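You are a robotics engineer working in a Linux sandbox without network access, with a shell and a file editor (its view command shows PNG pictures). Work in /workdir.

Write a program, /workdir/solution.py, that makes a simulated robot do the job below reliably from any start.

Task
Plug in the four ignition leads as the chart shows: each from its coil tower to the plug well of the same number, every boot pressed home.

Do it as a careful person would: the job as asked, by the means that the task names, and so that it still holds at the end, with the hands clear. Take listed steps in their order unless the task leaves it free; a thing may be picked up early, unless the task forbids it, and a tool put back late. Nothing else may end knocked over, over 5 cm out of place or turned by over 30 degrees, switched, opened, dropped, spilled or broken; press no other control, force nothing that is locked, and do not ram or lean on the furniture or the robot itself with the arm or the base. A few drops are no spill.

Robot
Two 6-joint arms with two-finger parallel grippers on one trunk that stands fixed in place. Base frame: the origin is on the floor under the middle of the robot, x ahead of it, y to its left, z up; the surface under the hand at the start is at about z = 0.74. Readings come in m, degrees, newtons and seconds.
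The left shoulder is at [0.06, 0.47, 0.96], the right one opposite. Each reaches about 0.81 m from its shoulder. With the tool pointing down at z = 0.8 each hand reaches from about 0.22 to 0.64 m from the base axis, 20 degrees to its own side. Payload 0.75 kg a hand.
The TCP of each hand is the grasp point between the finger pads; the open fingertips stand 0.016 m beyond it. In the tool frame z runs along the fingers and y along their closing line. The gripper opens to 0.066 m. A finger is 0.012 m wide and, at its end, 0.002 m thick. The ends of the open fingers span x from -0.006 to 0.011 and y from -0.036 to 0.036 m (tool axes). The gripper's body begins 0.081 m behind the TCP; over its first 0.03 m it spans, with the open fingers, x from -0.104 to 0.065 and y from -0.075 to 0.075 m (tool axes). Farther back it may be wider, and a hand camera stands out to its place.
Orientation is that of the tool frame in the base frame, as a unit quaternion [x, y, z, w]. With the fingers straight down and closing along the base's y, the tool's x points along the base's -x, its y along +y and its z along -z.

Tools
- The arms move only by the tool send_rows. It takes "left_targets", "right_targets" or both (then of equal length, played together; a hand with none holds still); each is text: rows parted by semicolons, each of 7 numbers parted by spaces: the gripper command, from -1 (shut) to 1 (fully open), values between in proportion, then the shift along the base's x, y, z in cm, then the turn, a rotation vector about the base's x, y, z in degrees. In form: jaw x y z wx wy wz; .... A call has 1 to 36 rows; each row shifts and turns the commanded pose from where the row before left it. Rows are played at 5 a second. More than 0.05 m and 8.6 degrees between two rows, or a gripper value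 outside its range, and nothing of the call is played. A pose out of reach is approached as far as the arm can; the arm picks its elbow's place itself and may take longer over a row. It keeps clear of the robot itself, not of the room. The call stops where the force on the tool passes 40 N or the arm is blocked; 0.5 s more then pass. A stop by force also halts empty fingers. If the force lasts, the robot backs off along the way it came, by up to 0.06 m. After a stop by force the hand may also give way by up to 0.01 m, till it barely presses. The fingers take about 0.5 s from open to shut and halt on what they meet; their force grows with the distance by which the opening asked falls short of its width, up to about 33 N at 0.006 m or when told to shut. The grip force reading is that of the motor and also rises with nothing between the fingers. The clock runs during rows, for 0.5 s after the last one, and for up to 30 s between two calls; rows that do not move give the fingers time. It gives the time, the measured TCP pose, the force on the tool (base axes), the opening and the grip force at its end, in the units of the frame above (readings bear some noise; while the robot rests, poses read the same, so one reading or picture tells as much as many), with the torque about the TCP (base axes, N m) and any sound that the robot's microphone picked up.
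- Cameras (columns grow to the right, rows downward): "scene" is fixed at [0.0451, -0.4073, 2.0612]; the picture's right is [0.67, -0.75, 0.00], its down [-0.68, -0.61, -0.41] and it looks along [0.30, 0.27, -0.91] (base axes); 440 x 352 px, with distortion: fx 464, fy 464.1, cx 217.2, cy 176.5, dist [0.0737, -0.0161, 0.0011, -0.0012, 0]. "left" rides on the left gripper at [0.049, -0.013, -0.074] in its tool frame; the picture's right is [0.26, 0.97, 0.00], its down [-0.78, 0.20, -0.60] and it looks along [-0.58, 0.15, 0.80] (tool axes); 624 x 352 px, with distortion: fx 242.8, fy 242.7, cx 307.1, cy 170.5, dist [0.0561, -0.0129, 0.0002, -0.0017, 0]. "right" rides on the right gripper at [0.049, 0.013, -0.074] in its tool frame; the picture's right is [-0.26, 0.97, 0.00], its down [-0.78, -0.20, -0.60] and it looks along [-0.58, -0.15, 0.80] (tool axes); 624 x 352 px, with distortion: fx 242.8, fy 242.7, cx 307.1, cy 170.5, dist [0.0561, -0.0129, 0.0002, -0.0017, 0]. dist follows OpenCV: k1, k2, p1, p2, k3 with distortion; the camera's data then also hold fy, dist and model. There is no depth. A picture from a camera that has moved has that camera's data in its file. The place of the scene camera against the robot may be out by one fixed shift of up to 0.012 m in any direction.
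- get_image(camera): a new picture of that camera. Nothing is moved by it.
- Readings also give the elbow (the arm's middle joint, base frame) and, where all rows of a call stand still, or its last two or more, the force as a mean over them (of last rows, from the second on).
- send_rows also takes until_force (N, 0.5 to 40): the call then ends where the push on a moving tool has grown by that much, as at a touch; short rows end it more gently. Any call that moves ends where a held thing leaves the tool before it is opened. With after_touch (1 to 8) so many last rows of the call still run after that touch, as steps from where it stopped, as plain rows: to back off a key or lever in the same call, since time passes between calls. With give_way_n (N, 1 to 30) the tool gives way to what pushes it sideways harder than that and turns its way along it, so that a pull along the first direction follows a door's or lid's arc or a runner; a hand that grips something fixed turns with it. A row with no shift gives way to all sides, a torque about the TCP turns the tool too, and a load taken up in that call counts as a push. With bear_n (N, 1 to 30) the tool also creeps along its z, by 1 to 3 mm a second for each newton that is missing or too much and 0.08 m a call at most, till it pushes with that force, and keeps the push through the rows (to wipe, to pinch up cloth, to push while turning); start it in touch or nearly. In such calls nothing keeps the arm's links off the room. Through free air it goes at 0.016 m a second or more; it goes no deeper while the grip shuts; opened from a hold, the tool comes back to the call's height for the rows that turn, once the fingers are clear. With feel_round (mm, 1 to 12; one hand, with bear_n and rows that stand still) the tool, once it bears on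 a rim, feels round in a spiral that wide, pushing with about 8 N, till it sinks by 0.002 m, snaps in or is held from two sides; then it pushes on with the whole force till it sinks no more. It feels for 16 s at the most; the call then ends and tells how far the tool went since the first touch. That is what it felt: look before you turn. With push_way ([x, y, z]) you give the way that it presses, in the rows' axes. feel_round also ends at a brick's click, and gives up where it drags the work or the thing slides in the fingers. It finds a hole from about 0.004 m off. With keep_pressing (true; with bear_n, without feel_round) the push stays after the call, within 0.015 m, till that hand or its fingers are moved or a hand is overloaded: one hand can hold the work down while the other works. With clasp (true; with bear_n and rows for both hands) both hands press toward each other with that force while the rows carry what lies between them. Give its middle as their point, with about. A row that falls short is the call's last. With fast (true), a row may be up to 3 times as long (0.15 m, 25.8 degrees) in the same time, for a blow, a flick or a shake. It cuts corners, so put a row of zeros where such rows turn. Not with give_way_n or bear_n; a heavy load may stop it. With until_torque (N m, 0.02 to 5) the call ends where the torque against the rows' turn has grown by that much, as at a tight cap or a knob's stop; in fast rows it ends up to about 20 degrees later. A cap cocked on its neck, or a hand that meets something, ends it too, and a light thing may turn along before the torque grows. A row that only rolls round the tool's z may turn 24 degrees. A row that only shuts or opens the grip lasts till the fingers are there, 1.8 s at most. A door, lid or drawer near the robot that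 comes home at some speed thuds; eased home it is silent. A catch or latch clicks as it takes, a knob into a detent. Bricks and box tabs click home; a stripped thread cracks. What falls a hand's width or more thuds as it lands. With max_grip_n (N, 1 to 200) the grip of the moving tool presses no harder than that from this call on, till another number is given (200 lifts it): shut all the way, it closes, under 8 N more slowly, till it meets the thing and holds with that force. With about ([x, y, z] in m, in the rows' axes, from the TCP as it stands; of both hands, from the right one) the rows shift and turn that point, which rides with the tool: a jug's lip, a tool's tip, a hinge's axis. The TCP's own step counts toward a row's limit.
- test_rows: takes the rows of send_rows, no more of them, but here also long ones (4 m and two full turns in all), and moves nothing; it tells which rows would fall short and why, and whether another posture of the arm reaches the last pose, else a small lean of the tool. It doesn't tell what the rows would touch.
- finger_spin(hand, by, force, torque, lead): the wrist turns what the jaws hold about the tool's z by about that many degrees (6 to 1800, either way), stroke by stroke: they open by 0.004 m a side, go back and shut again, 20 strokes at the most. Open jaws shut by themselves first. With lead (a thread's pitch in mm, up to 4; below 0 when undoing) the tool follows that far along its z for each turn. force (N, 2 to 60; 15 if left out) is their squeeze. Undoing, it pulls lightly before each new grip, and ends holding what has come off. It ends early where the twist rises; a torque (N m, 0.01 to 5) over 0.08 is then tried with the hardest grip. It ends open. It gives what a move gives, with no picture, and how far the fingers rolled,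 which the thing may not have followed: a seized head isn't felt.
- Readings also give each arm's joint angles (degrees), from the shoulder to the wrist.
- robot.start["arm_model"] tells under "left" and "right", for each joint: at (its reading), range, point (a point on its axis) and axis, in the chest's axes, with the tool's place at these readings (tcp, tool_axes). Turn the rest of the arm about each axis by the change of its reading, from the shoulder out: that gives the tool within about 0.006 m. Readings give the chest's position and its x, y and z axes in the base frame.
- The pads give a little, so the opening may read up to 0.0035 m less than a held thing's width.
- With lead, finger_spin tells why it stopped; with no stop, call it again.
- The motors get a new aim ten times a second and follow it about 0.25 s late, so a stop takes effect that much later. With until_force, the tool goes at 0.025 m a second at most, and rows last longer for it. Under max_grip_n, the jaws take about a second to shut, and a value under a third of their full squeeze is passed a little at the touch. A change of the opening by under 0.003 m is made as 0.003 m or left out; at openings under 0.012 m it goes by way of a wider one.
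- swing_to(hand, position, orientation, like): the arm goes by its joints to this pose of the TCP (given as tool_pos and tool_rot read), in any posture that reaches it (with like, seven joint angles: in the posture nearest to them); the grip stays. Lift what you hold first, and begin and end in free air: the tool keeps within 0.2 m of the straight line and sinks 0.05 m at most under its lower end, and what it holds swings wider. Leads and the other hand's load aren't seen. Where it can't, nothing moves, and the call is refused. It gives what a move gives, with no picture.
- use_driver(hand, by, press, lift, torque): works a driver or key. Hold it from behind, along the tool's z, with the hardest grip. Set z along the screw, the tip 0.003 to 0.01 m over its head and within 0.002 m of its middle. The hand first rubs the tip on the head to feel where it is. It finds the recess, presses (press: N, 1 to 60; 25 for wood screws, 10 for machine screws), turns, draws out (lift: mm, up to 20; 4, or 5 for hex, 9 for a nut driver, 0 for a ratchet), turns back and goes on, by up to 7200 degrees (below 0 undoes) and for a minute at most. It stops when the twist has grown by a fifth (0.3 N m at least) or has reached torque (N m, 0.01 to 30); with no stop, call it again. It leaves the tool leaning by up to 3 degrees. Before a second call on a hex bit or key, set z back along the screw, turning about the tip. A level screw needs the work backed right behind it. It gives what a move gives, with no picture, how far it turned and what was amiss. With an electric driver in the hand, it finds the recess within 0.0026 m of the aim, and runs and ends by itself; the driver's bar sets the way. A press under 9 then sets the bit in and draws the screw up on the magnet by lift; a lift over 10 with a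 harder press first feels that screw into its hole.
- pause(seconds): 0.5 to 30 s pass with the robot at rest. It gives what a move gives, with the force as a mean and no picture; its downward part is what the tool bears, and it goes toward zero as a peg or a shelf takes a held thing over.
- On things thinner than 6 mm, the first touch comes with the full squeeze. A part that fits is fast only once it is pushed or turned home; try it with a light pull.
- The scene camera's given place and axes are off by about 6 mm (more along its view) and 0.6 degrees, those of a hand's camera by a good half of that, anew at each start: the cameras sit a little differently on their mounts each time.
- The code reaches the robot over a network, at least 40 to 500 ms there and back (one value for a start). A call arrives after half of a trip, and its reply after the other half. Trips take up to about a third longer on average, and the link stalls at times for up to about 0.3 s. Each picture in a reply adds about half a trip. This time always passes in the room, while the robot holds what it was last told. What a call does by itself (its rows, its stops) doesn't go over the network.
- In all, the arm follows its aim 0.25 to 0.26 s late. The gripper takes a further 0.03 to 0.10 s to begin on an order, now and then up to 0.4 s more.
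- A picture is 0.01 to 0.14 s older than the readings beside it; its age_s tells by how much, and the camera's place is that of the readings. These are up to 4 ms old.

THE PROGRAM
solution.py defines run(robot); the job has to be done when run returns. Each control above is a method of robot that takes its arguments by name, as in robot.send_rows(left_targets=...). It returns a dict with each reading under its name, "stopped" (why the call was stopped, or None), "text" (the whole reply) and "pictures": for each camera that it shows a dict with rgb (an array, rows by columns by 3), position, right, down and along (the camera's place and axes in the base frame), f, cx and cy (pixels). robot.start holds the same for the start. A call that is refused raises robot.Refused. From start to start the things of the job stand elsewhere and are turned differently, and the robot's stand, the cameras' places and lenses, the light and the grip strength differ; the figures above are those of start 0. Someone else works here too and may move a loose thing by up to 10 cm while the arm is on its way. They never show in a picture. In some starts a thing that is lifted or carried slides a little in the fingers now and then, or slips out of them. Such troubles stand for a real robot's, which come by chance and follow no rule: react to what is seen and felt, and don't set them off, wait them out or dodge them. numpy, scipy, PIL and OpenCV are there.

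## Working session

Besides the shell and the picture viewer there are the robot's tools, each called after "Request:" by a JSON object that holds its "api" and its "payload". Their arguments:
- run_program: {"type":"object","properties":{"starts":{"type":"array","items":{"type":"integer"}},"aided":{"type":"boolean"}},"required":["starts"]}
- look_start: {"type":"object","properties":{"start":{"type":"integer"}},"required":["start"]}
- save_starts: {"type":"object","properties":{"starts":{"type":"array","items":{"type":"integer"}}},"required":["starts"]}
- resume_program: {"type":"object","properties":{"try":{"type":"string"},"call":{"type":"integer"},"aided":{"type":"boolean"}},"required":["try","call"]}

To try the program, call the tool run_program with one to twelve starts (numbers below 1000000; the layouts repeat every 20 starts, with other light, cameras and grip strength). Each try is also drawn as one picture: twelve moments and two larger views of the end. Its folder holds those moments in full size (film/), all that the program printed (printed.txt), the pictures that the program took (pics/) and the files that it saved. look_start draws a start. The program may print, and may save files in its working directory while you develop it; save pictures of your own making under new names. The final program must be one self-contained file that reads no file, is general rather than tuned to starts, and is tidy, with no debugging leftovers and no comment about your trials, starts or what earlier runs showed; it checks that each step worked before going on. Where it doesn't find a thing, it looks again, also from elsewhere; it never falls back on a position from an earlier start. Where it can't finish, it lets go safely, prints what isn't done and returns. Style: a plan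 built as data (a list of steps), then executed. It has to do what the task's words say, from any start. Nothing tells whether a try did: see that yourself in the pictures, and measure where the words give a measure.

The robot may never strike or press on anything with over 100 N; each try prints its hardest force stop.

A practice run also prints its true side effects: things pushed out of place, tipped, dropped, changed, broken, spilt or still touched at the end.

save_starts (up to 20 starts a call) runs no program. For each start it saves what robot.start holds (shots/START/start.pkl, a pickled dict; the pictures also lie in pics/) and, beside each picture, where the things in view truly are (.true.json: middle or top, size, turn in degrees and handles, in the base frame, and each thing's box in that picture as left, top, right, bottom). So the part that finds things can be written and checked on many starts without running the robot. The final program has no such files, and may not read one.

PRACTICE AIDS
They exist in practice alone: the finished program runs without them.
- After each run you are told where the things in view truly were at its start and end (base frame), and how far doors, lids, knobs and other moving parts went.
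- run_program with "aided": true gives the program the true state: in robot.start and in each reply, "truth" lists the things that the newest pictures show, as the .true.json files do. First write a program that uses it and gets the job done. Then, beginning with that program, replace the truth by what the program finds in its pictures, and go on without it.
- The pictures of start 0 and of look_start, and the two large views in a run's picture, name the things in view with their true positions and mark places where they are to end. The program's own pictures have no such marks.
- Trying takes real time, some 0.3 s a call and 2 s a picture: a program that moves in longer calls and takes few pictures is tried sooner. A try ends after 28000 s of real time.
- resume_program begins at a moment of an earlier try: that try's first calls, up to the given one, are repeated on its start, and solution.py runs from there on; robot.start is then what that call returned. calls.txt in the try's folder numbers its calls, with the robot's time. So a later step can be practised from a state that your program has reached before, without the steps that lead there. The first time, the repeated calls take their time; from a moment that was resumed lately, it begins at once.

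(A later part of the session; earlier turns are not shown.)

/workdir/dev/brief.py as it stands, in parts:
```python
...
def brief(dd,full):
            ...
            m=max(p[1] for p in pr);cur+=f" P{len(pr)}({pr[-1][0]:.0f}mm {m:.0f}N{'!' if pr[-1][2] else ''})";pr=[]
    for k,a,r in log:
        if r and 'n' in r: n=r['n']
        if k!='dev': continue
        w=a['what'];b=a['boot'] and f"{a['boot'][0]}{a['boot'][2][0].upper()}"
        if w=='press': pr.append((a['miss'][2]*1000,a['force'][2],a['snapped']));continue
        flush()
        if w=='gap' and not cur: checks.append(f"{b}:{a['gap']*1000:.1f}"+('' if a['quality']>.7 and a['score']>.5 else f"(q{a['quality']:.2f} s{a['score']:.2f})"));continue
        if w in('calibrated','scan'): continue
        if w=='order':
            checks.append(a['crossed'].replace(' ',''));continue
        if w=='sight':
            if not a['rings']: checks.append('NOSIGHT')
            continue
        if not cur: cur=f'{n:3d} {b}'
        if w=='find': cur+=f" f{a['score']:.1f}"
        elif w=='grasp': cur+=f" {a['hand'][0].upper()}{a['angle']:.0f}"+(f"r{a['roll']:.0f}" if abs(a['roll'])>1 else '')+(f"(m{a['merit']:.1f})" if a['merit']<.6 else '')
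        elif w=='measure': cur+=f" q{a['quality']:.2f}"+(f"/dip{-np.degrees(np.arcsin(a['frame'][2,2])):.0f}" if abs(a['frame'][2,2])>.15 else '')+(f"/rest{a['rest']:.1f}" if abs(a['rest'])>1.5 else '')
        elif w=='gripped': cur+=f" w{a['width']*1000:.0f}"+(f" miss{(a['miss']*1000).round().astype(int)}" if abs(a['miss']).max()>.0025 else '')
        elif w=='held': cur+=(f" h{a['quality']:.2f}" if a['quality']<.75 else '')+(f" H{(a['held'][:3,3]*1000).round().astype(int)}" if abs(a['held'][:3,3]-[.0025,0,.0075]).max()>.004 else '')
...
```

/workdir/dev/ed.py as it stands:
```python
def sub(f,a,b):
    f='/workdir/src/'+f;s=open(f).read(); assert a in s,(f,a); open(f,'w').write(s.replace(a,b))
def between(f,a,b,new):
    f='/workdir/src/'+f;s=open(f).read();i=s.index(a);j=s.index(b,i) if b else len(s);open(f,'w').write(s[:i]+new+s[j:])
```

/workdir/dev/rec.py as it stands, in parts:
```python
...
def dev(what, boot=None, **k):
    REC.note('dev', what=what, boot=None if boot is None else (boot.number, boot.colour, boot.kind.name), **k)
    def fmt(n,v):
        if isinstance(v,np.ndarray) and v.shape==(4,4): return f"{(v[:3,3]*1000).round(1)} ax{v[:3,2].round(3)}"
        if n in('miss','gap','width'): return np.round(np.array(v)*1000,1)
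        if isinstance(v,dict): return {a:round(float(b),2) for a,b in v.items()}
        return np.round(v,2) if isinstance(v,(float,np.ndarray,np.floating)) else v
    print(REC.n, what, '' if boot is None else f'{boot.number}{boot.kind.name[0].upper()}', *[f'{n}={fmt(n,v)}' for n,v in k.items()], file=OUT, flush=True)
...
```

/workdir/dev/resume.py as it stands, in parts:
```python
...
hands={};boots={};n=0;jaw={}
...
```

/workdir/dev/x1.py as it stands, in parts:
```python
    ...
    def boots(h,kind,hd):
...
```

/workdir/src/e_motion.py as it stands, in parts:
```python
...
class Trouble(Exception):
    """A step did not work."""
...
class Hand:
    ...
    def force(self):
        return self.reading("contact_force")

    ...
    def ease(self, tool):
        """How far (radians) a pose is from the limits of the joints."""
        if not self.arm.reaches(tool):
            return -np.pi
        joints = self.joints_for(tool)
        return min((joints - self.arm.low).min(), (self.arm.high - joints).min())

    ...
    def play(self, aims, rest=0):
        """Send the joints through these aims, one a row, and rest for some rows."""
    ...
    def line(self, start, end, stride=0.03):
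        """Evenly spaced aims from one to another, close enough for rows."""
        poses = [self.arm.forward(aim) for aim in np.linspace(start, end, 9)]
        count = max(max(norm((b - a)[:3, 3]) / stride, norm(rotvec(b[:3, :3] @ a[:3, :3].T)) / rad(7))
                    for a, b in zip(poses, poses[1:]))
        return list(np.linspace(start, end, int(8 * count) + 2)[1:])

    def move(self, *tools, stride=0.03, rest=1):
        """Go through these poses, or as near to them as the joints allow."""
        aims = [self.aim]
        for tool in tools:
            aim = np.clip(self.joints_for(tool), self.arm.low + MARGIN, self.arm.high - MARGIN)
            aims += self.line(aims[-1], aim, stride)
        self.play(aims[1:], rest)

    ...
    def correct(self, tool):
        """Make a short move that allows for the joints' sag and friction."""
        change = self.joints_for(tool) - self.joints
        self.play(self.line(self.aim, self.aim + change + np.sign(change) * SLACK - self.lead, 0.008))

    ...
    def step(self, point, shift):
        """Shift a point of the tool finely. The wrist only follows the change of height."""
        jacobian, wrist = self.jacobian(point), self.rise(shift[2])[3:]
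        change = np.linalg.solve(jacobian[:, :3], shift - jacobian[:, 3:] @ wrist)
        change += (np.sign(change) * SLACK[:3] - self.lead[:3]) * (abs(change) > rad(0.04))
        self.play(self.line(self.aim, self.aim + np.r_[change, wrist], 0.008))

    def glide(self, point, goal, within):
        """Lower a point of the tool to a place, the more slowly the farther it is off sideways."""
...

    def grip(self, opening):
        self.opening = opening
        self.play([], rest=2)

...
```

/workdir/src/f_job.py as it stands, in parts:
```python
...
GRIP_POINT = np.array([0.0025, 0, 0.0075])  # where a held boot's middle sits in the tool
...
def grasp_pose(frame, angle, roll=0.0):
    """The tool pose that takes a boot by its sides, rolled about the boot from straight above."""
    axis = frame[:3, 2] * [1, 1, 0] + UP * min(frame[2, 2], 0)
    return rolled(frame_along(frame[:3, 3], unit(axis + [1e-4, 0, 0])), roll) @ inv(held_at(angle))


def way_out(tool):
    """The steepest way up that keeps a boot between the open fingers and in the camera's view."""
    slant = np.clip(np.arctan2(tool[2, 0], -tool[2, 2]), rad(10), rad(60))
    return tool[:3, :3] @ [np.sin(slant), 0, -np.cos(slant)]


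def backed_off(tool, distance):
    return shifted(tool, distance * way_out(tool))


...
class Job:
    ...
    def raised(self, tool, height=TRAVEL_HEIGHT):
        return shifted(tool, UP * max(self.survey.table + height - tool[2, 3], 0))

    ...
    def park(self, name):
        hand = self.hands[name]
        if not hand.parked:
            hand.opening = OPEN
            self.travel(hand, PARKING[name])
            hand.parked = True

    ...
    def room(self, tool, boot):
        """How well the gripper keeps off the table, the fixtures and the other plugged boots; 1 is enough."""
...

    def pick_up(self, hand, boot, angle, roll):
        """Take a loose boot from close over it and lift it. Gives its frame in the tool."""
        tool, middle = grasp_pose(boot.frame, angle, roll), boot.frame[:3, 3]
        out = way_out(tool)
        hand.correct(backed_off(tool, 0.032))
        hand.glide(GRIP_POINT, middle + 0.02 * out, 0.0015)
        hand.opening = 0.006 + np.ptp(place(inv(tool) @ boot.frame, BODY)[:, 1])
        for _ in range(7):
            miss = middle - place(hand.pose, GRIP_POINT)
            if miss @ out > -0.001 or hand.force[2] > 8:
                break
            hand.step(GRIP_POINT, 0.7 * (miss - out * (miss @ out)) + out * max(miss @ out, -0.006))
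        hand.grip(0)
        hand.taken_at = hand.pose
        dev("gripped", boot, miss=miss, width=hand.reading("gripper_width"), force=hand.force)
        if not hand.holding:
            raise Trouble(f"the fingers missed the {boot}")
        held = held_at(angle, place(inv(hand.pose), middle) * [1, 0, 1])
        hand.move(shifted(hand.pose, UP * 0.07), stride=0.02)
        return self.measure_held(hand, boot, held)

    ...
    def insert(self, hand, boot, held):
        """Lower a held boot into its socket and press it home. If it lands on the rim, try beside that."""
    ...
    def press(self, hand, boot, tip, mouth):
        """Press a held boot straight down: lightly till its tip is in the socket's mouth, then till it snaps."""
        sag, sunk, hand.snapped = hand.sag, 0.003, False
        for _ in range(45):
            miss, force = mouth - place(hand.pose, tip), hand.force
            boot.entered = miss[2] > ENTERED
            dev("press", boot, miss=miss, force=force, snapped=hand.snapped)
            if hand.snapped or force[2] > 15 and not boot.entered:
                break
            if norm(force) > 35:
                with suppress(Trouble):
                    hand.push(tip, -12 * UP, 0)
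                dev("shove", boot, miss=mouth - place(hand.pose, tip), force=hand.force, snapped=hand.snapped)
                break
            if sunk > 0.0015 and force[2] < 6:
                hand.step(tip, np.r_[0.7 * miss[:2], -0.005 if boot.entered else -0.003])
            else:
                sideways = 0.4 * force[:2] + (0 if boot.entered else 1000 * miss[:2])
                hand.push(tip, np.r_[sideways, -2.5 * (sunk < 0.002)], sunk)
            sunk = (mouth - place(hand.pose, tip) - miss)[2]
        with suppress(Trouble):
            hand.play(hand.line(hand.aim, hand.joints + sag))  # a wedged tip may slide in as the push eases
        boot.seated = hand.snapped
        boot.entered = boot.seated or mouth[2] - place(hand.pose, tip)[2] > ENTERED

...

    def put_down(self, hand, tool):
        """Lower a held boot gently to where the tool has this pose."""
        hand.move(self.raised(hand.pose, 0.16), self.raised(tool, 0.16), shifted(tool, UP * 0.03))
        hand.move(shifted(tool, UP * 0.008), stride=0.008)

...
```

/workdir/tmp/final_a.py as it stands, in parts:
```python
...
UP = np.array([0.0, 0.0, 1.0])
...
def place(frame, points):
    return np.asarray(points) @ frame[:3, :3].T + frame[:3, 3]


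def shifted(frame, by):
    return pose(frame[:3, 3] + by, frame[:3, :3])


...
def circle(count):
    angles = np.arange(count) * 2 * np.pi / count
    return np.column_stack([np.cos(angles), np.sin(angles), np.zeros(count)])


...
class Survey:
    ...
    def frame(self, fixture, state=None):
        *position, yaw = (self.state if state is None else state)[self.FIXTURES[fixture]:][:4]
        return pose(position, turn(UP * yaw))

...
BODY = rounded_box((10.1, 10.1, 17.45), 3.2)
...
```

```bash
cd /workdir && cat > dev/t11.py <<'EOF'
import glob,pickle,numpy as np
F=[];n=0
for d in sorted(glob.glob('/workdir/runs/0[2-9]*/log.pkl')):
    if int(d.split('/')[-2][:3])<21: continue
    log=pickle.load(open(d,'rb'));ev=[(i,a) for i,(k,a,r) in enumerate(log) if k=='dev']
    for j,(i,a) in enumerate(ev):
        if a['what']=='gripped':
            n+=1
            i0=ev[j-1][0];w=[b['wrench'][2] for k,b,r in log[i0:i] if k=='aim']
            if np.linalg.norm(a['miss'])<.003: F.append(max(w[1:-2]) if len(w)>3 else 0)
            if np.linalg.norm(a['miss'])>.004:
                nx=[b['what']+(':'+b['why'][-25:] if b['what']=='TROUBLE' else '') for _,b in ev[j+1:j+3]]
                print(d.split('/')[-2],a['boot'][0],a['boot'][2],(a['miss']*1000).round(),np.round(w[-6:]),round(float(a['width'])*1000),nx)
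print(n,np.percentile(F,[50,90,99,100]))
EOF
python dev/t11.py
```

```text
022_start36 2 long [ 3. -4.  0.] [3. 3. 3. 4. 4. 4.] 14 ['held', 'carry']
024_start6 1 short [-2. -0. -4.] [ 2.  2.  4.  7. 12. 13.] 14 ['held', 'carry']
025_start0 1 short [-2. -0. -6.] [ 2.  1.  2.  6. 10.  8.] 13 ['held', 'drop0.70']
025_start14 1 short [-0. -2. -4.] [ 2.  2.  2.  5. 11.  8.] 13 ['held', 'carry']
025_start19 2 long [ 153. -196.    4.] [-2. -4. -4. -4. -5. -4.] 0 ['TROUBLE: the long boot 2 (yellow)', 'done']
025_start4 3 long [ 2. -1. -4.] [ 2.  2.  2.  6. 12.  9.] 13 ['held', 'carry']
030_start27763 1 short [ -1.  -0. -12.] [ 2.  3.  2.  4. 14. 13.] 14 ['held', 'TROUBLE: not held as it should be']
030_start27763 1 short [  4.  -0. -18.] [ 3.  3.  4.  5. 11. 10.] 3 ['TROUBLE:ed the short boot 1 (red)', 'done']
507 [ 3.4    4.1    7.515 14.3  ]
```

```bash
cd /workdir && python - <<'EOF'
import sys; sys.path.insert(0,'dev')
from ed import sub
sub('e_motion.py','''    def grip(self, opening):''','''    def relax(self, sag):
        """Stop pushing, given the sag that the arm had in free air."""
        self.play(self.line(self.aim, self.joints + sag))

    def grip(self, opening):''')
sub('f_job.py','''            hand.play(hand.line(hand.aim, hand.joints + sag))  # a wedged''','''            hand.relax(sag)  # a wedged''')
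sub('f_job.py','''        hand.opening = 0.006 + np.ptp(place(inv(tool) @ boot.frame, BODY)[:, 1])
''','''        hand.opening, sag = 0.006 + np.ptp(place(inv(tool) @ boot.frame, BODY)[:, 1]), hand.sag
''')
sub('f_job.py','''        hand.grip(0)
        hand.taken_at = hand.pose
''','''        if miss @ out < -0.008:
            dev("blocked", boot, miss=miss, force=hand.force)
            hand.relax(sag)
            dev("relaxed", boot, miss=middle - place(hand.pose, GRIP_POINT), force=hand.force)
            hand.grip(hand.opening + 0.024)  # the finger that has landed on something slides it away
            dev("swept", boot, miss=middle - place(hand.pose, GRIP_POINT), force=hand.force)
            hand.move(backed_off(tool, 0.05), stride=0.015)
            raise Trouble(f"something lay close beside the {boot}")
        hand.grip(0)
        hand.taken_at = hand.pose
''')
EOF
cd dev && python resume.py 30 27763 85 "job.plug(job.boots[1,SHORT])" && cd .. && ./build.sh dev/rec.py dev/resume_extra.py && sed -n 80,88p runs/030_start27763/calls.txt
```

```text
1454 solution.py
80 139.8 s send_rows
81 141.1 s send_rows
82 142.6 s send_rows
83 144.5 s send_rows
84 144.8 s get_image
85 150.1 s send_rows
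86 152.7 s send_rows
87 153.1 s get_image
88 155.9 s send_rows
```

Request:
{"api": "resume_program", "payload": {"try": "030_start27763", "call": 85}}

```text
start 27763: the program ran to its end; ended at 373 s after 140 calls; force stops 0; side effects: none; picture: runs/031_start27763/film.png
truly, at the start (base frame, m): red ignition lead middle [0.415, 0.048, 0.744]; red long boot middle [0.403, 0.389, 0.75], turned -89.0 degrees; red short boot middle [0.426, -0.281, 0.75], turned 93.0 degrees; yellow ignition lead middle [0.277, -0.088, 0.744]; yellow long boot middle [0.266, 0.233, 0.75], turned -87.0 degrees; yellow short boot middle [0.307, -0.396, 0.75], turned 126.0 degrees; green ignition lead middle [0.38, -0.041, 0.745]; green long boot middle [0.379, 0.2, 0.75], turned -91.0 degrees; green short boot middle [0.381, -0.27, 0.75], turned -100.0 degrees; blue ignition lead middle [0.31, -0.014, 0.745]; blue long boot middle [0.314, 0.212, 0.75], turned -93.0 degrees; blue short boot middle [0.301, -0.228, 0.75], turned 78.0 degrees
truly, at the end (base frame, m): red ignition lead middle [0.542, 0.026, 0.957]; red long boot middle [0.515, 0.235, 0.805], turned -5.0 degrees; red short boot middle [0.54, -0.175, 0.821], turned 150.0 degrees; yellow ignition lead middle [0.277, -0.088, 0.744]; yellow long boot middle [0.266, 0.233, 0.75], turned -87.0 degrees; yellow short boot middle [0.307, -0.396, 0.75], turned 126.0 degrees; green ignition lead middle [0.38, -0.04, 0.745]; green long boot middle [0.379, 0.201, 0.75], turned -86.0 degrees; green short boot middle [0.376, -0.27, 0.75], turned 87.0 degrees; blue ignition lead middle [0.31, -0.014, 0.745]; blue long boot middle [0.314, 0.212, 0.75], turned -93.0 degrees; blue short boot middle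 [0.301, -0.228, 0.75], turned 78.0 degrees; lead chart middle [0.793, 0.009, 0.873], turned -102.0 degrees
Trouble: something lay close beside the short boot 1 (red).
Trouble: something lay close beside the short boot 1 (red).
Trouble: something lay close beside the short boot 1 (red).
Trouble: something lay close beside the short boot 1 (red).
Trouble: something lay close beside the short boot 1 (red).
```

```bash
cd /workdir && grep -v press runs/031_start27763/dev.txt | grep -E "grasp|blocked|relaxed|swept|gripped" | cut -c1-150; python - <<'EOF'
import glob,cv2,numpy as np
f=sorted(glob.glob('/workdir/runs/031_start27763/pics/*right.png'));print(len(f))
f=f[-29:]
ims=[cv2.resize(cv2.imread(x)[0:200,240:420],None,fx=1.7,fy=1.7,interpolation=cv2.INTER_CUBIC) for x in f[3:24:4]+f[1:24:4]]
cv2.imwrite('/workdir/tmp/p.png',np.vstack([np.hstack(ims[i:i+4]) for i in (0,4)]))
EOF
```

```text
90 grasp 1S hand=right angle=76.0 roll=0.0 merit=0.68
99 blocked 1S miss=[ -0.6  -0.5 -12.2] force=[-2.5 -0.9 12.3]
100 relaxed 1S miss=[ -0.9  -0.7 -12.3] force=[-3.5 -1.9  6.5]
101 swept 1S miss=[ -4.2  -0.6 -13.8] force=[ 2.1 -0.2  3.3]
108 grasp 1S hand=right angle=52.0 roll=15.0 merit=0.51
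117 blocked 1S miss=[  4.3  -0.5 -18.1] force=[-4.8 -2.  11.6]
118 relaxed 1S miss=[  5.   -0.6 -17.7] force=[-0.5  0.   4.5]
119 swept 1S miss=[ -0.9  -0.1 -23.4] force=[ 1.5 -1.2  7.4]
126 grasp 1S hand=right angle=76.0 roll=0.0 merit=0.48
135 blocked 1S miss=[ -2.2   0.  -13.6] force=[ 0.7  0.2 12.2]
136 relaxed 1S miss=[ -2.1  -0.  -13.5] force=[-1.  -1.2  4.3]
137 swept 1S miss=[ -3.8  -0.3 -15. ] force=[2.2 0.8 2. ]
144 grasp 1S hand=right angle=68.0 roll=0.0 merit=0.45
154 blocked 1S miss=[ -0.1   0.4 -13.6] force=[-1.8  1.5 12. ]
155 relaxed 1S miss=[ -0.1   0.1 -14.1] force=[1.7 0.8 3.7]
156 swept 1S miss=[ -2.    0.7 -15.1] force=[3.3 1.6 3.6]
163 grasp 1S hand=right angle=60.0 roll=0.0 merit=0.36
172 blocked 1S miss=[ -2.5   0.8 -13.7] force=[ 1.3 -0.3  9.5]
173 relaxed 1S miss=[ -2.5   0.7 -14.1] force=[-2.4 -2.   3.6]
174 swept 1S miss=[ -5.1   1.3 -14.9] force=[2.  2.4 2.2]
181 grasp 1S hand=right angle=76.0 roll=0.0 merit=0.28
193 gripped 1S miss=[-2.6 -0.2 -6.8] width=13.7 force=[ 0.1 -0.5  6.7]
29
```

View /workdir/tmp/p.png

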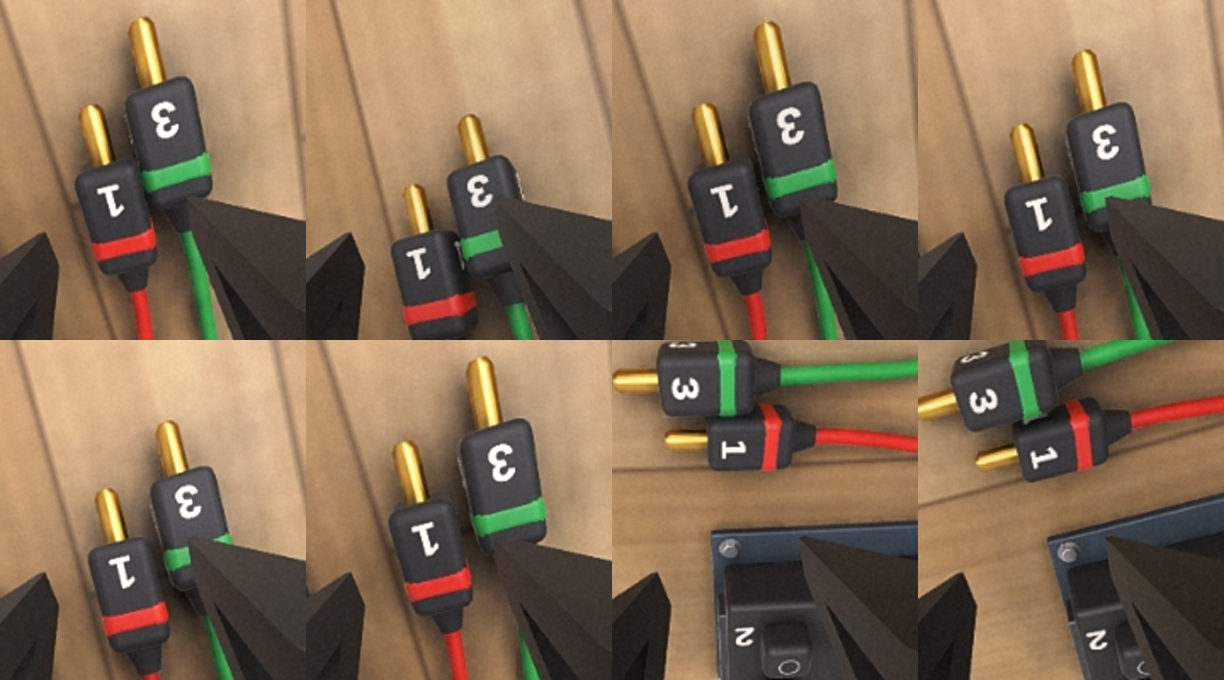

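```bash
cd /workdir && python - <<'EOF'
import pickle,numpy as np
np.set_printoptions(suppress=True,linewidth=200)
log=pickle.load(open('runs/031_start27763/log.pkl','rb'))
for k,a,r in log:
    if k=='send_rows' and (95<=r['n']<=102 or 115<=r['n']<=120 or 188<=r['n']<=194): print(r['n'],round((float(a['right_targets'].split(';')[-1].split()[0])+1)*33,1),r['right_gripper_width'],r['right_grasp_force'],np.round(np.array(r['right_tool_pos'])*1000,1),r['right_contact_force'],r['right_ft_torque'])
EOF
grep -E "measure" runs/031_start27763/dev.txt | cut -c1-130 | sed -n '3~3p'
```

```text
95 34.0 0.034 0.1 [ 399.  -249.8  790.5] [1.4, -0.5, 3.4] [-0.11, 0.18, -0.02]
96 34.0 0.034 0.1 [ 398.7 -249.5  784.9] [0.1, 0.6, 2.0] [-0.08, 0.2, -0.06]
97 34.0 0.034 0.0 [ 400.  -248.4  780.4] [-3.7, -3.4, 2.8] [-0.1, 0.19, -0.06]
98 27.0 0.027 0.1 [ 399.8 -247.9  775.2] [0.5, 1.5, 3.6] [-0.14, 0.16, -0.01]
99 27.0 0.0268 0.0 [ 399.9 -248.8  771.8] [-2.5, -0.9, 12.3] [-0.23, 0.36, -0.02]
100 27.0 0.0274 0.4 [ 400.3 -248.6  771.9] [-3.5, -1.9, 6.5] [0.04, -0.02, 0.07]
101 51.0 0.0508 0.1 [ 403.5 -248.8  773.4] [2.1, -0.2, 3.3] [-0.13, 0.07, 0.02]
102 51.0 0.0513 0.0 [ 392.3 -252.7  802.2] [0.6, 1.0, -4.7] [0.13, -0.19, 0.08]
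115 34.0 0.0342 0.0 [ 389.1 -252.8  775.8] [0.8, 2.0, 3.1] [-0.13, 0.11, -0.13]
116 34.0 0.0344 0.4 [ 390.7 -251.4  774.2] [-5.9, -5.5, 6.5] [0.1, 0.06, 0.1]
117 29.8 0.0297 1.0 [ 391.2 -251.4  771.9] [-4.8, -2.0, 11.6] [-0.27, 0.33, -0.11]
118 29.8 0.0292 0.0 [ 390.5 -251.2  771.6] [-0.5, 0.0, 4.5] [0.17, 0.01, 0.04]
119 53.8 0.0533 0.0 [ 396.4 -251.9  777.1] [1.5, -1.2, 7.4] [0.1, -0.06, 0.16]
120 53.8 0.0542 0.1 [ 380.2 -256.4  797.8] [5.6, 4.5, -4.7] [0.17, -0.14, 0.11]
188 34.0 0.0342 0.0 [ 400.2 -251.3  783.2] [-0.1, 0.8, 2.7] [-0.11, 0.17, -0.02]
189 34.0 0.0342 0.0 [ 401.6 -250.7  779.6] [-4.9, -3.8, 2.2] [0.02, 0.05, -0.03]
190 26.2 0.0259 0.1 [ 401.2 -251.4  774.1] [0.2, -0.1, 4.5] [0.03, 0.05, 0.01]
191 26.2 0.0257 0.1 [ 401.9 -251.5  770.9] [1.2, 0.3, 7.1] [-0.13, 0.24, -0.03]
192 26.2 0.0256 0.0 [ 403.5 -251.3  766. ] [3.2, 0.6, 9.9] [-0.16, 0.34, -0.03]
193 0.0 0.0137 26.7 [ 401.6 -252.   763.3] [0.1, -0.5, 6.7] [0.0, -0.13, 0.06]
194 0.0 0.0137 26.9 [ 396.1 -254.2  824. ] [1.4, 0.9, -4.9] [0.13, -0.24, 0.07]
94 measure 1S score=0.46 quality=0.81 frame=[ 401.3 -250.3  754.1] ax[-0.019 -0.997  0.079] rest=-0.15
112 measure 1S score=0.5 quality=0.91 frame=[ 401.7 -250.9  753.8] ax[-0.019 -0.998  0.056] rest=0.16
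130 measure 1S score=0.45 quality=0.8 frame=[ 402.5 -251.9  753.4] ax[-0.011 -0.999  0.05 ] rest=0.04
148 measure 1S score=0.46 quality=0.77 frame=[ 402.6 -251.5  753.6] ax[-0.01  -0.999  0.051] rest=-1.4
167 measure 1S score=0.45 quality=0.82 frame=[ 402.5 -251.5  754.2] ax[-0.008 -0.999  0.047] rest=0.92
185 measure 1S score=0.46 quality=0.82 frame=[ 402.9 -252.1  753.4] ax[-0.002 -0.999  0.054] rest=0.18
```

```bash
cd /workdir && python - <<'EOF'
import sys; sys.path.insert(0,'dev')
from ed import sub,between
sub('e_motion.py','''    def relax(self, sag):
        """Stop pushing, given the sag that the arm had in free air."""
        self.play(self.line(self.aim, self.joints + sag))

''','')
sub('f_job.py','''            hand.relax(sag)  # a wedged''','''            hand.play(hand.line(hand.aim, hand.joints + sag))  # a wedged''')
between('f_job.py','    def pick_up(self','        hand.grip(0)\n        hand.taken_at','''    def straddle(self, hand, middle, out):
        """Lower the fingers round a boot's middle till they are there or meet something. Gives how far short they are."""
        for _ in range(7):
            miss = middle - place(hand.pose, GRIP_POINT)
            if miss @ out > -0.001 or hand.force[2] > 8:
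                break
            hand.step(GRIP_POINT, 0.7 * (miss - out * (miss @ out)) + out * max(miss @ out, -0.006))
        dev("straddle", None, miss=miss, force=hand.force)
        return -miss @ out

    def pick_up(self, hand, boot, angle, roll):
        """Take a loose boot from close over it and lift it. Gives its frame in the tool."""
        tool, middle = grasp_pose(boot.frame, angle, roll), boot.frame[:3, 3]
        out, width = way_out(tool), np.ptp(place(inv(tool) @ boot.frame, BODY)[:, 1])
        hand.correct(backed_off(tool, 0.032))
        hand.glide(GRIP_POINT, middle + 0.02 * out, 0.0015)
        hand.opening = width + 0.006
        short = self.straddle(hand, middle, out)
        if short > 0.007:  # a finger has landed on something beside the boot
            hand.step(GRIP_POINT, middle + (short + 0.005) * out - place(hand.pose, GRIP_POINT))
            hand.grip(width)
            self.straddle(hand, middle, out)
''')
sub('f_job.py','dev("gripped", boot, miss=miss,','dev("gripped", boot, miss=middle - place(hand.pose, GRIP_POINT),')
between('f_job.py','    def put_down(self','            if not hand.parked:\n                with suppress','''    def put_down(self, hand, boot):
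        """Lower a held boot gently near to where it lay, clear of the other boots."""
        def merit(shift):
            tool = shifted(hand.taken_at, shift)
            gaps = [norm((other.frame - tool)[:2, 3]) / 0.06 for other in self.boots.values()
                    if other is not boot and other.frame is not None]
            return min(self.room(tool, boot), hand.ease(tool) / rad(12), *gaps) - norm(shift)

        tool = shifted(hand.taken_at, max([0 * UP, *0.035 * circle(12)], key=merit))
        dev("putdown", boot, miss=(tool - hand.taken_at)[:3, 3])
        hand.move(self.raised(hand.pose, 0.16), self.raised(tool, 0.16), shifted(tool, UP * 0.03))
        hand.move(shifted(tool, UP * 0.008), stride=0.008)

    def recover(self, boot):
        """Free the hands after trouble."""
        for hand in self.hands.values():
            if hand.holding and not boot.entered:
                with suppress(Trouble):
                    self.put_down(hand, boot)
''')
sub('../dev/brief.py',"if w in('calibrated','scan'): continue","if w in('calibrated','scan'): continue\n        if w=='straddle':\n            if a['miss'][2]<-.005: cur+=f\" BLOCK{a['miss'][2]*1000:.0f}\"\n            continue")
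EOF
sed -n '/def put_down/,/def fetch_and/p' src/f_job.py | tail -14
cd dev && python resume.py 30 27763 85 "job.boots[3,SHORT].frame=frame_along(np.array([.381,-.265,.75]),np.array([0,-1.,0]));job.plug(job.boots[1,SHORT])" && cd .. && ./build.sh dev/rec.py dev/resume_extra.py
```

```text
        hand.move(self.raised(hand.pose, 0.16), self.raised(tool, 0.16), shifted(tool, UP * 0.03))
        hand.move(shifted(tool, UP * 0.008), stride=0.008)

    def recover(self, boot):
        """Free the hands after trouble."""
        for hand in self.hands.values():
            if hand.holding and not boot.entered:
                with suppress(Trouble):
                    self.put_down(hand, boot)
            if not hand.parked:
                with suppress(Trouble):
                    self.let_go(hand)

    def fetch_and_insert(self, boot):
1460 solution.py
```

Request:
{"api": "resume_program", "payload": {"try": "030_start27763", "call": 85}}

```text
start 27763: the program ran to its end; ended at 305 s after 100 calls; force stops 1, the hardest at 50 N; side effects: none; picture: runs/032_start27763/film.png
truly, at the start (base frame, m): red ignition lead middle [0.415, 0.048, 0.744]; red long boot middle [0.403, 0.389, 0.75], turned -89.0 degrees; red short boot middle [0.426, -0.281, 0.75], turned 93.0 degrees; yellow ignition lead middle [0.277, -0.088, 0.744]; yellow long boot middle [0.266, 0.233, 0.75], turned -87.0 degrees; yellow short boot middle [0.307, -0.396, 0.75], turned 126.0 degrees; green ignition lead middle [0.38, -0.041, 0.745]; green long boot middle [0.379, 0.2, 0.75], turned -91.0 degrees; green short boot middle [0.381, -0.27, 0.75], turned -100.0 degrees; blue ignition lead middle [0.31, -0.014, 0.745]; blue long boot middle [0.314,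 0.212, 0.75], turned -93.0 degrees; blue short boot middle [0.301, -0.228, 0.75], turned 78.0 degrees
truly, at the end (base frame, m): red ignition lead middle [0.543, 0.027, 0.957]; red long boot middle [0.515, 0.235, 0.805], turned -5.0 degrees; red short boot middle [0.539, -0.174, 0.821], turned 54.0 degrees; yellow ignition lead middle [0.277, -0.088, 0.744]; yellow long boot middle [0.266, 0.233, 0.75], turned -87.0 degrees; yellow short boot middle [0.307, -0.396, 0.75], turned 126.0 degrees; green ignition lead middle [0.377, -0.041, 0.745]; green long boot middle [0.379, 0.2, 0.75], turned -93.0 degrees; green short boot middle [0.37, -0.27, 0.75], turned 96.0 degrees; blue ignition lead middle [0.31, -0.014, 0.745]; blue long boot middle [0.314, 0.212, 0.75], turned -93.0 degrees; blue short boot middle [0.301, -0.228, 0.75], turned 78.0 degrees; lead chart middle [0.793, 0.009, 0.873], turned -102.0 degrees
Trouble: the short boot 1 (red) is not held as it should be.
Trouble: the short boot 1 (red) is not held as it should be.
```

```bash
cd /workdir && grep -v press runs/032_start27763/dev.txt | grep -E "grasp|stradd|gripped|held|putdown|TROU" | cut -c1-150
```

```text
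90 grasp 1S hand=right angle=76.0 roll=0.0 merit=0.68
99 straddle  miss=[ -0.2  -1.  -12.4] force=[-1.7 -1.5 13.3]
102 straddle  miss=[ -2.   -1.1 -12.3] force=[-1.4  0.9 12.7]
103 gripped 1S miss=[ -2.7  -0.  -11.3] width=13.7 force=[ 0.   0.3 12.5]
105 held 1S quality=0.94 held=[ 2.8  0.1 20.8] ax[ 0.969 -0.002  0.245] rings=0
105 TROUBLE 1S why=the short boot 1 (red) is not held as it should be
105 putdown 1S miss=[ 0. 35.  0.]
113 grasp 1S hand=right angle=52.0 roll=30.0 merit=0.65
123 straddle  miss=[ 6.3 -2.3 -9.7] force=[-5.8 -2.9  8.5]
127 straddle  miss=[ 0.6 -1.3 -3.4] force=[-4.7 -3.8  9.4]
128 gripped 1S miss=[-0.3 -1.8 -1. ] width=13.7 force=[-2.9 -4.3  6.1]
130 held 1S quality=0.94 held=[10.5  0.1 18.1] ax[ 0.812 -0.017  0.584] rings=0
130 TROUBLE 1S why=the short boot 1 (red) is not held as it should be
130 putdown 1S miss=[35.  0.  0.]
138 grasp 1S hand=right angle=60.0 roll=15.0 merit=0.45
150 straddle  miss=[-0.   0.3 -0.4] force=[-6.4 -6.5  6.2]
151 gripped 1S miss=[ 0.1 -0.8  0.6] width=13.7 force=[-4.  -3.6  2.9]
153 held 1S quality=0.98 held=[2.9 0.2 5. ] ax[ 0.935 -0.002  0.355] rings=1
155 held 1S quality=0.94 held=[2.6 0.1 5.2] ax[0.936 0.001 0.351] rings=1
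159 held 1S quality=0.95 held=[2.6 0.1 5.2] ax[0.937 0.001 0.35 ] rings=3
```

```bash
cd /workdir && python - <<'EOF'
import pickle,numpy as np,glob,cv2
np.set_printoptions(suppress=True,linewidth=200)
log=pickle.load(open('runs/032_start27763/log.pkl','rb'))
for k,a,r in log:
    if k=='send_rows' and (98<=r['n']<=109 or r['stopped']): print(r['n'],round((float(a['right_targets'].split(';')[-1].split()[0])+1)*33,1),r['right_gripper_width'],np.round(np.array(r['right_tool_pos'])*1000,1),r['right_contact_force'],r['right_ft_torque'],(r['stopped'] or '')[:70])
f=sorted(glob.glob('/workdir/runs/032_start27763/pics/*right.png'));print(len(f))
ims=[cv2.imread(f[i]) for i in (4,5,7,9,10,12)]
cv2.imwrite('/workdir/tmp/p.png',np.vstack([np.hstack(ims[i:i+2]) for i in (0,2,4)]))
EOF
```

```text
98 26.3 0.0259 [ 398.6 -248.6  774.9] [-0.9, -1.7, 3.4] [-0.12, 0.19, -0.04] 
99 26.3 0.0265 [ 399.7 -248.3  771.9] [-1.7, -1.5, 13.3] [-0.2, 0.39, -0.04] 
100 26.3 0.0263 [ 400.4 -248.5  772.6] [0.7, 1.8, 2.7] [0.05, -0.03, 0.09] 
101 20.3 0.0205 [ 400.3 -247.8  773.4] [2.7, 2.5, 1.2] [-0.15, 0.11, -0.03] 
102 20.3 0.0205 [ 401.5 -248.3  771.9] [-1.4, 0.9, 12.7] [-0.17, 0.33, 0.02] 
103 0.0 0.0137 [ 402.2 -249.4  770.9] [0.0, 0.3, 12.5] [-0.22, 0.21, 0.01] 
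104 0.0 0.0137 [ 395.5 -253.2  833.5] [0.6, 1.1, -5.5] [0.07, -0.22, 0.01] 
106 0.0 0.0137 [ 399.9 -216.6  805.9] [-0.3, 2.3, 2.6] [-0.13, 0.22, -0.01] 
107 0.0 0.0137 [ 401.5 -217.5  784.4] [0.8, -0.8, 2.2] [-0.13, 0.21, -0.02] 
108 34.0 0.0337 [ 401.3 -217.7  783.9] [0.0, 0.1, 2.5] [-0.03, 0.07, -0.01] 
109 34.0 0.0337 [ 398.3 -212.9  833.3] [0.6, 0.5, -4.8] [0.09, -0.17, 0.04] 
173 0.0 0.02 [ 549.3 -194.5  836.9] [-3.6, -2.7, 6.4] [-0.81, 0.84, -0.06] stopped in row 1 (right hand): the force on the tool passed its limit 
18
```

View /workdir/tmp/p.png

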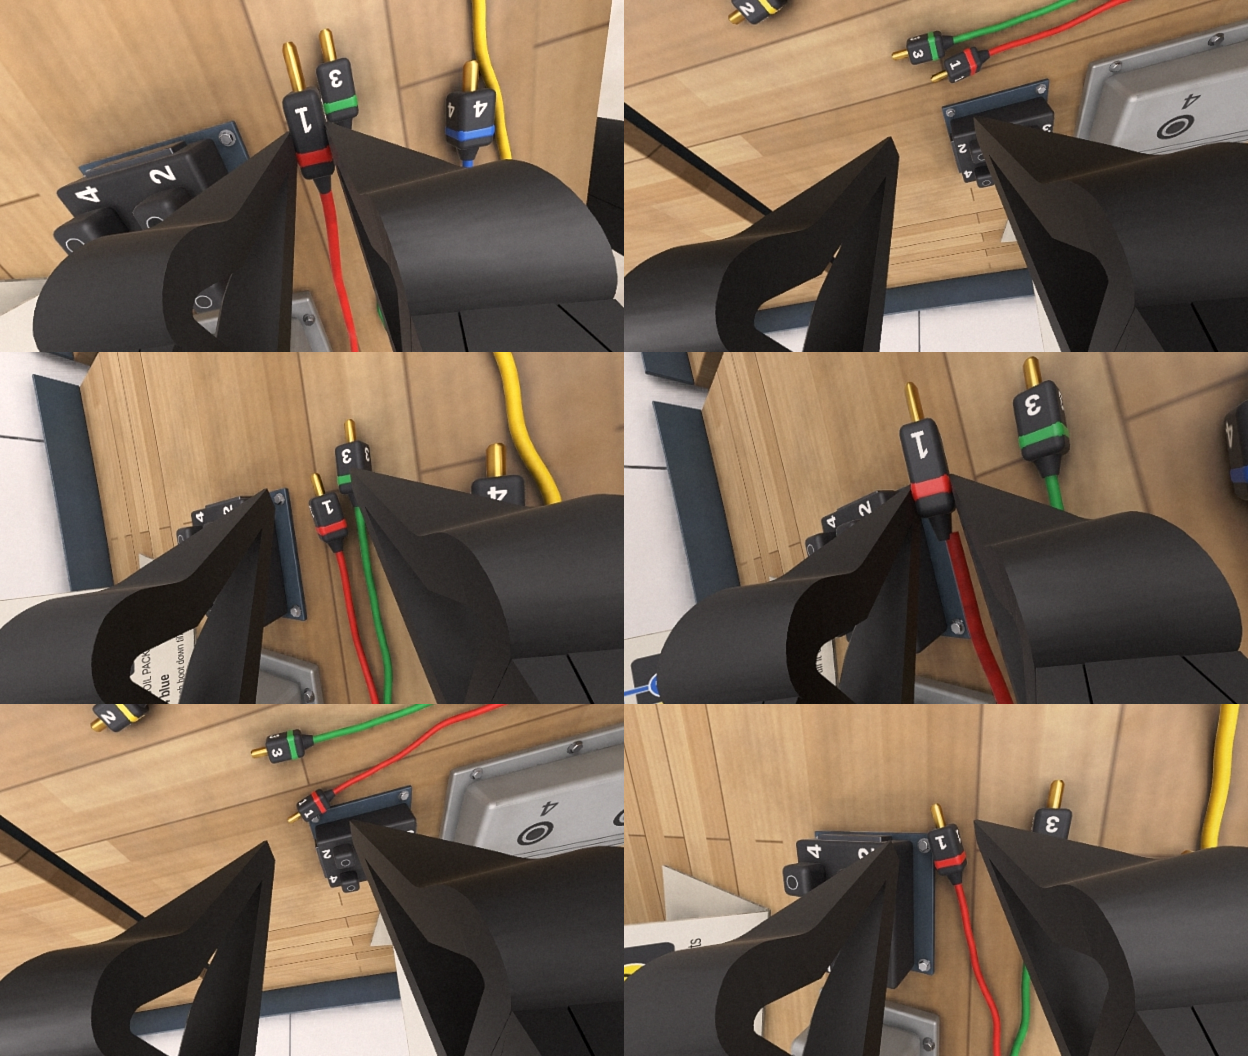

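```bash
cd /workdir && python - <<'EOF'
import sys; sys.path.insert(0,'dev')
from ed import sub,between
between('f_job.py','    def straddle(self','        hand.grip(0)\n        hand.taken_at','''    def pick_up(self, hand, boot, angle, roll):
        """Take a loose boot from close over it and lift it. Gives its frame in the tool."""
        tool, middle = grasp_pose(boot.frame, angle, roll), boot.frame[:3, 3]
        out = way_out(tool)
        hand.correct(backed_off(tool, 0.032))
        hand.glide(GRIP_POINT, middle + 0.02 * out, 0.0015)
        hand.opening = 0.006 + np.ptp(place(inv(tool) @ boot.frame, BODY)[:, 1])
        for _ in range(7):
            miss = middle - place(hand.pose, GRIP_POINT)
            if miss @ out > -0.001 or hand.force[2] > 8:
                break
            hand.step(GRIP_POINT, 0.7 * (miss - out * (miss @ out)) + out * max(miss @ out, -0.006))
''')
sub('f_job.py','dev("gripped", boot, miss=middle - place(hand.pose, GRIP_POINT),','dev("gripped", boot, miss=miss,')
between('f_job.py','    def put_down(self','        dev("putdown"','''    def put_down(self, hand, boot):
        """Lower a held boot gently to where it lay, or a little aside if it has more room there."""
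        def merit(tool):
            gaps = [norm((other.frame - tool)[:2, 3]) / 0.045 for other in self.boots.values()
                    if other is not boot and other.frame is not None]
            return min(self.room(tool, boot), hand.ease(tool) / rad(12), *gaps)

        aside = hand.taken_at[:3, 1] * [0.024, 0.024, 0]
        tool = max((shifted(hand.taken_at, side * aside) for side in (0, 1, -1)), key=merit)
''')
EOF
diff tmp/src_028/f_job.py src/f_job.py | head -60; ./build.sh dev/rec.py dev/resume_extra.py
```

```text
1a2
> 
202,203c203,207
<         def possible(order):
<             towers = [boot.number for boot in order if boot.kind is SHORT]
---
>         def boots_of(leads):
>             return list(dict.fromkeys(boot for number in leads for boot in self.bundle(number)))
> 
>         def possible(boots):
>             towers = [boot.number for boot in boots if boot.kind is SHORT]
207,208c211
<         return next(filter(possible, (list(dict.fromkeys(boot for number in leads for boot in self.bundle(number)))
<                                       for leads in sorted(permutations(HANDY_ORDER), key=cost))))
---
>         return next(filter(possible, map(boots_of, sorted(permutations(HANDY_ORDER), key=cost))))
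423,424c426,435
<     def put_down(self, hand, tool):
<         """Lower a held boot gently to where the tool has this pose."""
---
>     def put_down(self, hand, boot):
>         """Lower a held boot gently to where it lay, or a little aside if it has more room there."""
>         def merit(tool):
>             gaps = [norm((other.frame - tool)[:2, 3]) / 0.045 for other in self.boots.values()
>                     if other is not boot and other.frame is not None]
>             return min(self.room(tool, boot), hand.ease(tool) / rad(12), *gaps)
> 
>         aside = hand.taken_at[:3, 1] * [0.024, 0.024, 0]
>         tool = max((shifted(hand.taken_at, side * aside) for side in (0, 1, -1)), key=merit)
>         dev("putdown", boot, miss=(tool - hand.taken_at)[:3, 3])
429c440
<         """Free the hands after trouble; a held boot goes back to where it lay."""
---
>         """Free the hands after trouble."""
433c444
<                     self.put_down(hand, hand.taken_at)
---
>                     self.put_down(hand, boot)
1450 solution.py
```

Request:
{"api": "resume_program", "payload": {"try": "030_start27763", "call": 85}}

```text
start 27763: the program ran to its end; ended at 284 s after 86 calls; force stops 0; side effects: none; picture: runs/033_start27763/film.png
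truly, at the start (base frame, m): red ignition lead middle [0.415, 0.048, 0.744]; red long boot middle [0.403, 0.389, 0.75], turned -89.0 degrees; red short boot middle [0.426, -0.281, 0.75], turned 93.0 degrees; yellow ignition lead middle [0.277, -0.088, 0.744]; yellow long boot middle [0.266, 0.233, 0.75], turned -87.0 degrees; yellow short boot middle [0.307, -0.396, 0.75], turned 126.0 degrees; green ignition lead middle [0.38, -0.041, 0.745]; green long boot middle [0.379, 0.2, 0.75], turned -91.0 degrees; green short boot middle [0.381, -0.27, 0.75], turned -100.0 degrees; blue ignition lead middle [0.31, -0.014, 0.745]; blue long boot middle [0.314, 0.212, 0.75], turned -93.0 degrees; blue short boot middle [0.301, -0.228, 0.75], turned 78.0 degrees
truly, at the end (base frame, m): red ignition lead middle [0.537, 0.026, 0.957]; red long boot middle [0.515, 0.235, 0.805], turned -5.0 degrees; red short boot middle [0.539, -0.174, 0.821], turned 94.0 degrees; yellow ignition lead middle [0.277, -0.088, 0.744]; yellow long boot middle [0.266, 0.233, 0.75], turned -87.0 degrees; green ignition lead middle [0.379, -0.041, 0.745]; green long boot middle [0.379, 0.2, 0.75], turned -87.0 degrees; green short boot middle [0.369, -0.27, 0.75], turned 169.0 degrees; blue ignition lead middle [0.31, -0.014, 0.745]; blue long boot middle [0.314, 0.212, 0.75], turned -93.0 degrees; blue short boot middle [0.301, -0.228, 0.75], turned 78.0 degrees; lead chart middle [0.793, 0.009, 0.873], turned -102.0 degrees
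Trouble: the short boot 1 (red) is not held as it should be.
Trouble: the fingers missed the short boot 1 (red).
```

```bash
cd /workdir && grep -E "grasp|stradd|gripped|held|putdown|TROU|shove" runs/033_start27763/dev.txt | cut -c1-150; grep -E "press|shove|carry" runs/032_start27763/dev.txt | cut -c1-110
```

```text
90 grasp 1S hand=right angle=76.0 roll=0.0 merit=0.68
100 gripped 1S miss=[ -1.4  -0.9 -12.2] width=13.5 force=[-0.9  0.6 12. ]
102 held 1S quality=0.95 held=[ 1.7  0.  20.5] ax[0.979 0.001 0.202] rings=0
102 TROUBLE 1S why=the short boot 1 (red) is not held as it should be
102 putdown 1S miss=[0. 0. 0.]
110 grasp 1S hand=right angle=52.0 roll=15.0 merit=0.71
121 gripped 1S miss=[  5.9  -0.8 -17.1] width=2.3 force=[-5.2  0.1 11.4]
121 TROUBLE 1S why=the fingers missed the short boot 1 (red)
127 grasp 1S hand=right angle=76.0 roll=0.0 merit=0.48
139 gripped 1S miss=[-1.2 -0.7 -0.9] width=13.7 force=[-3.2 -1.6  2.4]
141 held 1S quality=0.97 held=[2.9 0.1 9.2] ax[ 0.98  -0.001  0.197] rings=0
143 held 1S quality=0.92 held=[2.6 0.1 9.4] ax[ 0.981 -0.006  0.194] rings=0
147 held 1S quality=0.91 held=[2.7 0.1 9.3] ax[ 0.982 -0.005  0.191] rings=0
158 held 1S quality=0.92 held=[2.7 0.1 9.3] ax[ 0.982 -0.003  0.189] rings=0
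153 carry 1S heading=55.0 merit=0.98
161 press 1S miss=[-0.1 -0.  -1.9] force=[-3.  -1.3  3.1] snapped=False
162 press 1S miss=[ 0.4 -0.4  1.9] force=[-2.4 -2.1  2.6] snapped=False
163 press 1S miss=[ 0.1 -0.4  3.5] force=[-7.9 -4.1  6.5] snapped=False
164 press 1S miss=[-0.2 -0.2  3.6] force=[-7.3 -5.3  9.3] snapped=False
165 press 1S miss=[-0.1  0.1  4. ] force=[-5.7 -3.4 14.1] snapped=False
166 press 1S miss=[ 0.7  0.8 11.8] force=[7.9 4.  8.9] snapped=False
167 press 1S miss=[ 0.8  0.6 14.4] force=[-1.7  0.6 15.9] snapped=False
168 press 1S miss=[ 0.6  0.6 14.4] force=[-2.8 -3.6 22.9] snapped=False
169 press 1S miss=[ 0.6  0.6 14.4] force=[-2.6 -1.9 25. ] snapped=False
170 press 1S miss=[ 0.6  0.7 14.4] force=[-3.3 -2.2 27.8] snapped=False
171 press 1S miss=[ 0.6  0.7 14.5] force=[-3.8 -1.3 31.4] snapped=False
172 press 1S miss=[ 0.5  0.8 14.6] force=[ 0.8 -2.9 37.5] snapped=False
173 shove 1S miss=[ 0.6  0.6 14.3] force=[-3.6 -2.7  6.4] snapped=False
174 press 1S miss=[ 0.   0.1 14.6] force=[-10.8  -7.7   5.4] snapped=False
175 press 1S miss=[-0.4  0.  14.9] force=[-21.  -11.5  16.9] snapped=False
176 press 1S miss=[-0.4 -0.1 15.1] force=[-14.3  -8.8  18.1] snapped=False
177 press 1S miss=[-0.3 -0.  15.4] force=[-7.2 -5.2 21.1] snapped=False
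178 press 1S miss=[-0.1  0.  16.2] force=[-1.3 -0.7 22.7] snapped=False
179 press 1S miss=[-0.1  0.1 16.7] force=[-1.2  0.  23.4] snapped=False
180 press 1S miss=[-0.2  0.2 17.3] force=[-4.2 -2.9 29.6] snapped=False
181 press 1S miss=[ 0.1  0.3 17.7] force=[-2.3  1.4 31.8] snapped=True
```

```bash
cd /workdir && python - <<'EOF'
import sys; sys.path.insert(0,'dev')
from ed import sub,between
between('f_job.py','    def put_down(self','    def recover(','''    def put_down(self, hand, boot):
        """Lower a held boot gently to where it lay, or a little aside if another boot lies close by."""
        def gap(tool):
            return min([0.045] + [norm((other.frame - tool)[:2, 3]) for other in self.boots.values()
                                  if other is not boot and other.frame is not None])

        home, *aside = (shifted(hand.taken_at, hand.taken_at[:3, 1] * [by, by, 0] + UP * 0.008) for by in (0, 0.024, -0.024))
        tool = max([home] + [tool for tool in aside if min(self.room(tool, boot), hand.ease(tool)) > 0], key=gap)
        dev("putdown", boot, miss=(tool - hand.taken_at)[:3, 3], rooms=[round(self.room(t, boot), 2) for t in aside])
        hand.move(self.raised(hand.pose, 0.16), self.raised(tool, 0.16), shifted(tool, UP * 0.022))
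        hand.move(tool, stride=0.008)

''')
EOF
./build.sh dev/rec.py dev/resume_extra.py
```

```text
1449 solution.py
```

Request:
{"api": "resume_program", "payload": {"try": "030_start27763", "call": 85}}

```text
start 27763: the program ran to its end; ended at 242 s after 58 calls; force stops 0; side effects: none; picture: runs/034_start27763/film.png
truly, at the start (base frame, m): red ignition lead middle [0.415, 0.048, 0.744]; red long boot middle [0.403, 0.389, 0.75], turned -89.0 degrees; red short boot middle [0.426, -0.281, 0.75], turned 93.0 degrees; yellow ignition lead middle [0.277, -0.088, 0.744]; yellow long boot middle [0.266, 0.233, 0.75], turned -87.0 degrees; yellow short boot middle [0.307, -0.396, 0.75], turned 126.0 degrees; green ignition lead middle [0.38, -0.041, 0.745]; green long boot middle [0.379, 0.2, 0.75], turned -91.0 degrees; green short boot middle [0.381, -0.27, 0.75], turned -100.0 degrees; blue ignition lead middle [0.31, -0.014, 0.745]; blue long boot middle [0.314, 0.212, 0.75], turned -93.0 degrees; blue short boot middle [0.301, -0.228, 0.75], turned 78.0 degrees
truly, at the end (base frame, m): red ignition lead middle [0.539, 0.026, 0.957]; red long boot middle [0.515, 0.235, 0.805], turned -5.0 degrees; red short boot middle [0.539, -0.175, 0.821], turned 145.0 degrees; yellow ignition lead middle [0.277, -0.088, 0.744]; yellow long boot middle [0.266, 0.233, 0.75], turned -87.0 degrees; yellow short boot middle [0.307, -0.396, 0.75], turned 126.0 degrees; green ignition lead middle [0.38, -0.041, 0.745]; green long boot middle [0.379, 0.2, 0.75], turned -88.0 degrees; green short boot middle [0.378, -0.27, 0.75], turned -118.0 degrees; blue ignition lead middle [0.31, -0.014, 0.745]; blue long boot middle [0.314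, 0.212, 0.75], turned -93.0 degrees; blue short boot middle [0.301, -0.228, 0.75], turned 78.0 degrees; lead chart middle [0.793, 0.009, 0.873], turned -102.0 degrees
Trouble: the short boot 1 (red) is not held as it should be.
```

```bash
cd /workdir && grep -E "grasp|stradd|gripped|held|putdown|TROU|shove" runs/034_start27763/dev.txt | cut -c1-150
```

```text
90 grasp 1S hand=right angle=76.0 roll=0.0 merit=0.68
100 gripped 1S miss=[ -0.4  -1.1 -12.6] width=13.7 force=[-2.1  0.  14.1]
102 held 1S quality=0.96 held=[ 3.   0.  21.4] ax[ 0.995  0.004 -0.095] rings=1
102 TROUBLE 1S why=the short boot 1 (red) is not held as it should be
102 putdown 1S miss=[24.  -0.3  8. ] rooms=[1, np.float64(0.18)]
110 grasp 1S hand=right angle=68.0 roll=15.0 merit=0.3
123 gripped 1S miss=[ 1.9  1.4 -1.4] width=13.7 force=[-4.3 -3.2  5.2]
125 held 1S quality=0.97 held=[1.8 0.2 6.4] ax[ 0.932 -0.003  0.362] rings=0
127 held 1S quality=0.94 held=[1.5 0.1 7.2] ax[0.952 0.001 0.306] rings=1
131 held 1S quality=0.95 held=[1.7 0.1 7. ] ax[0.954 0.002 0.3  ] rings=3
```

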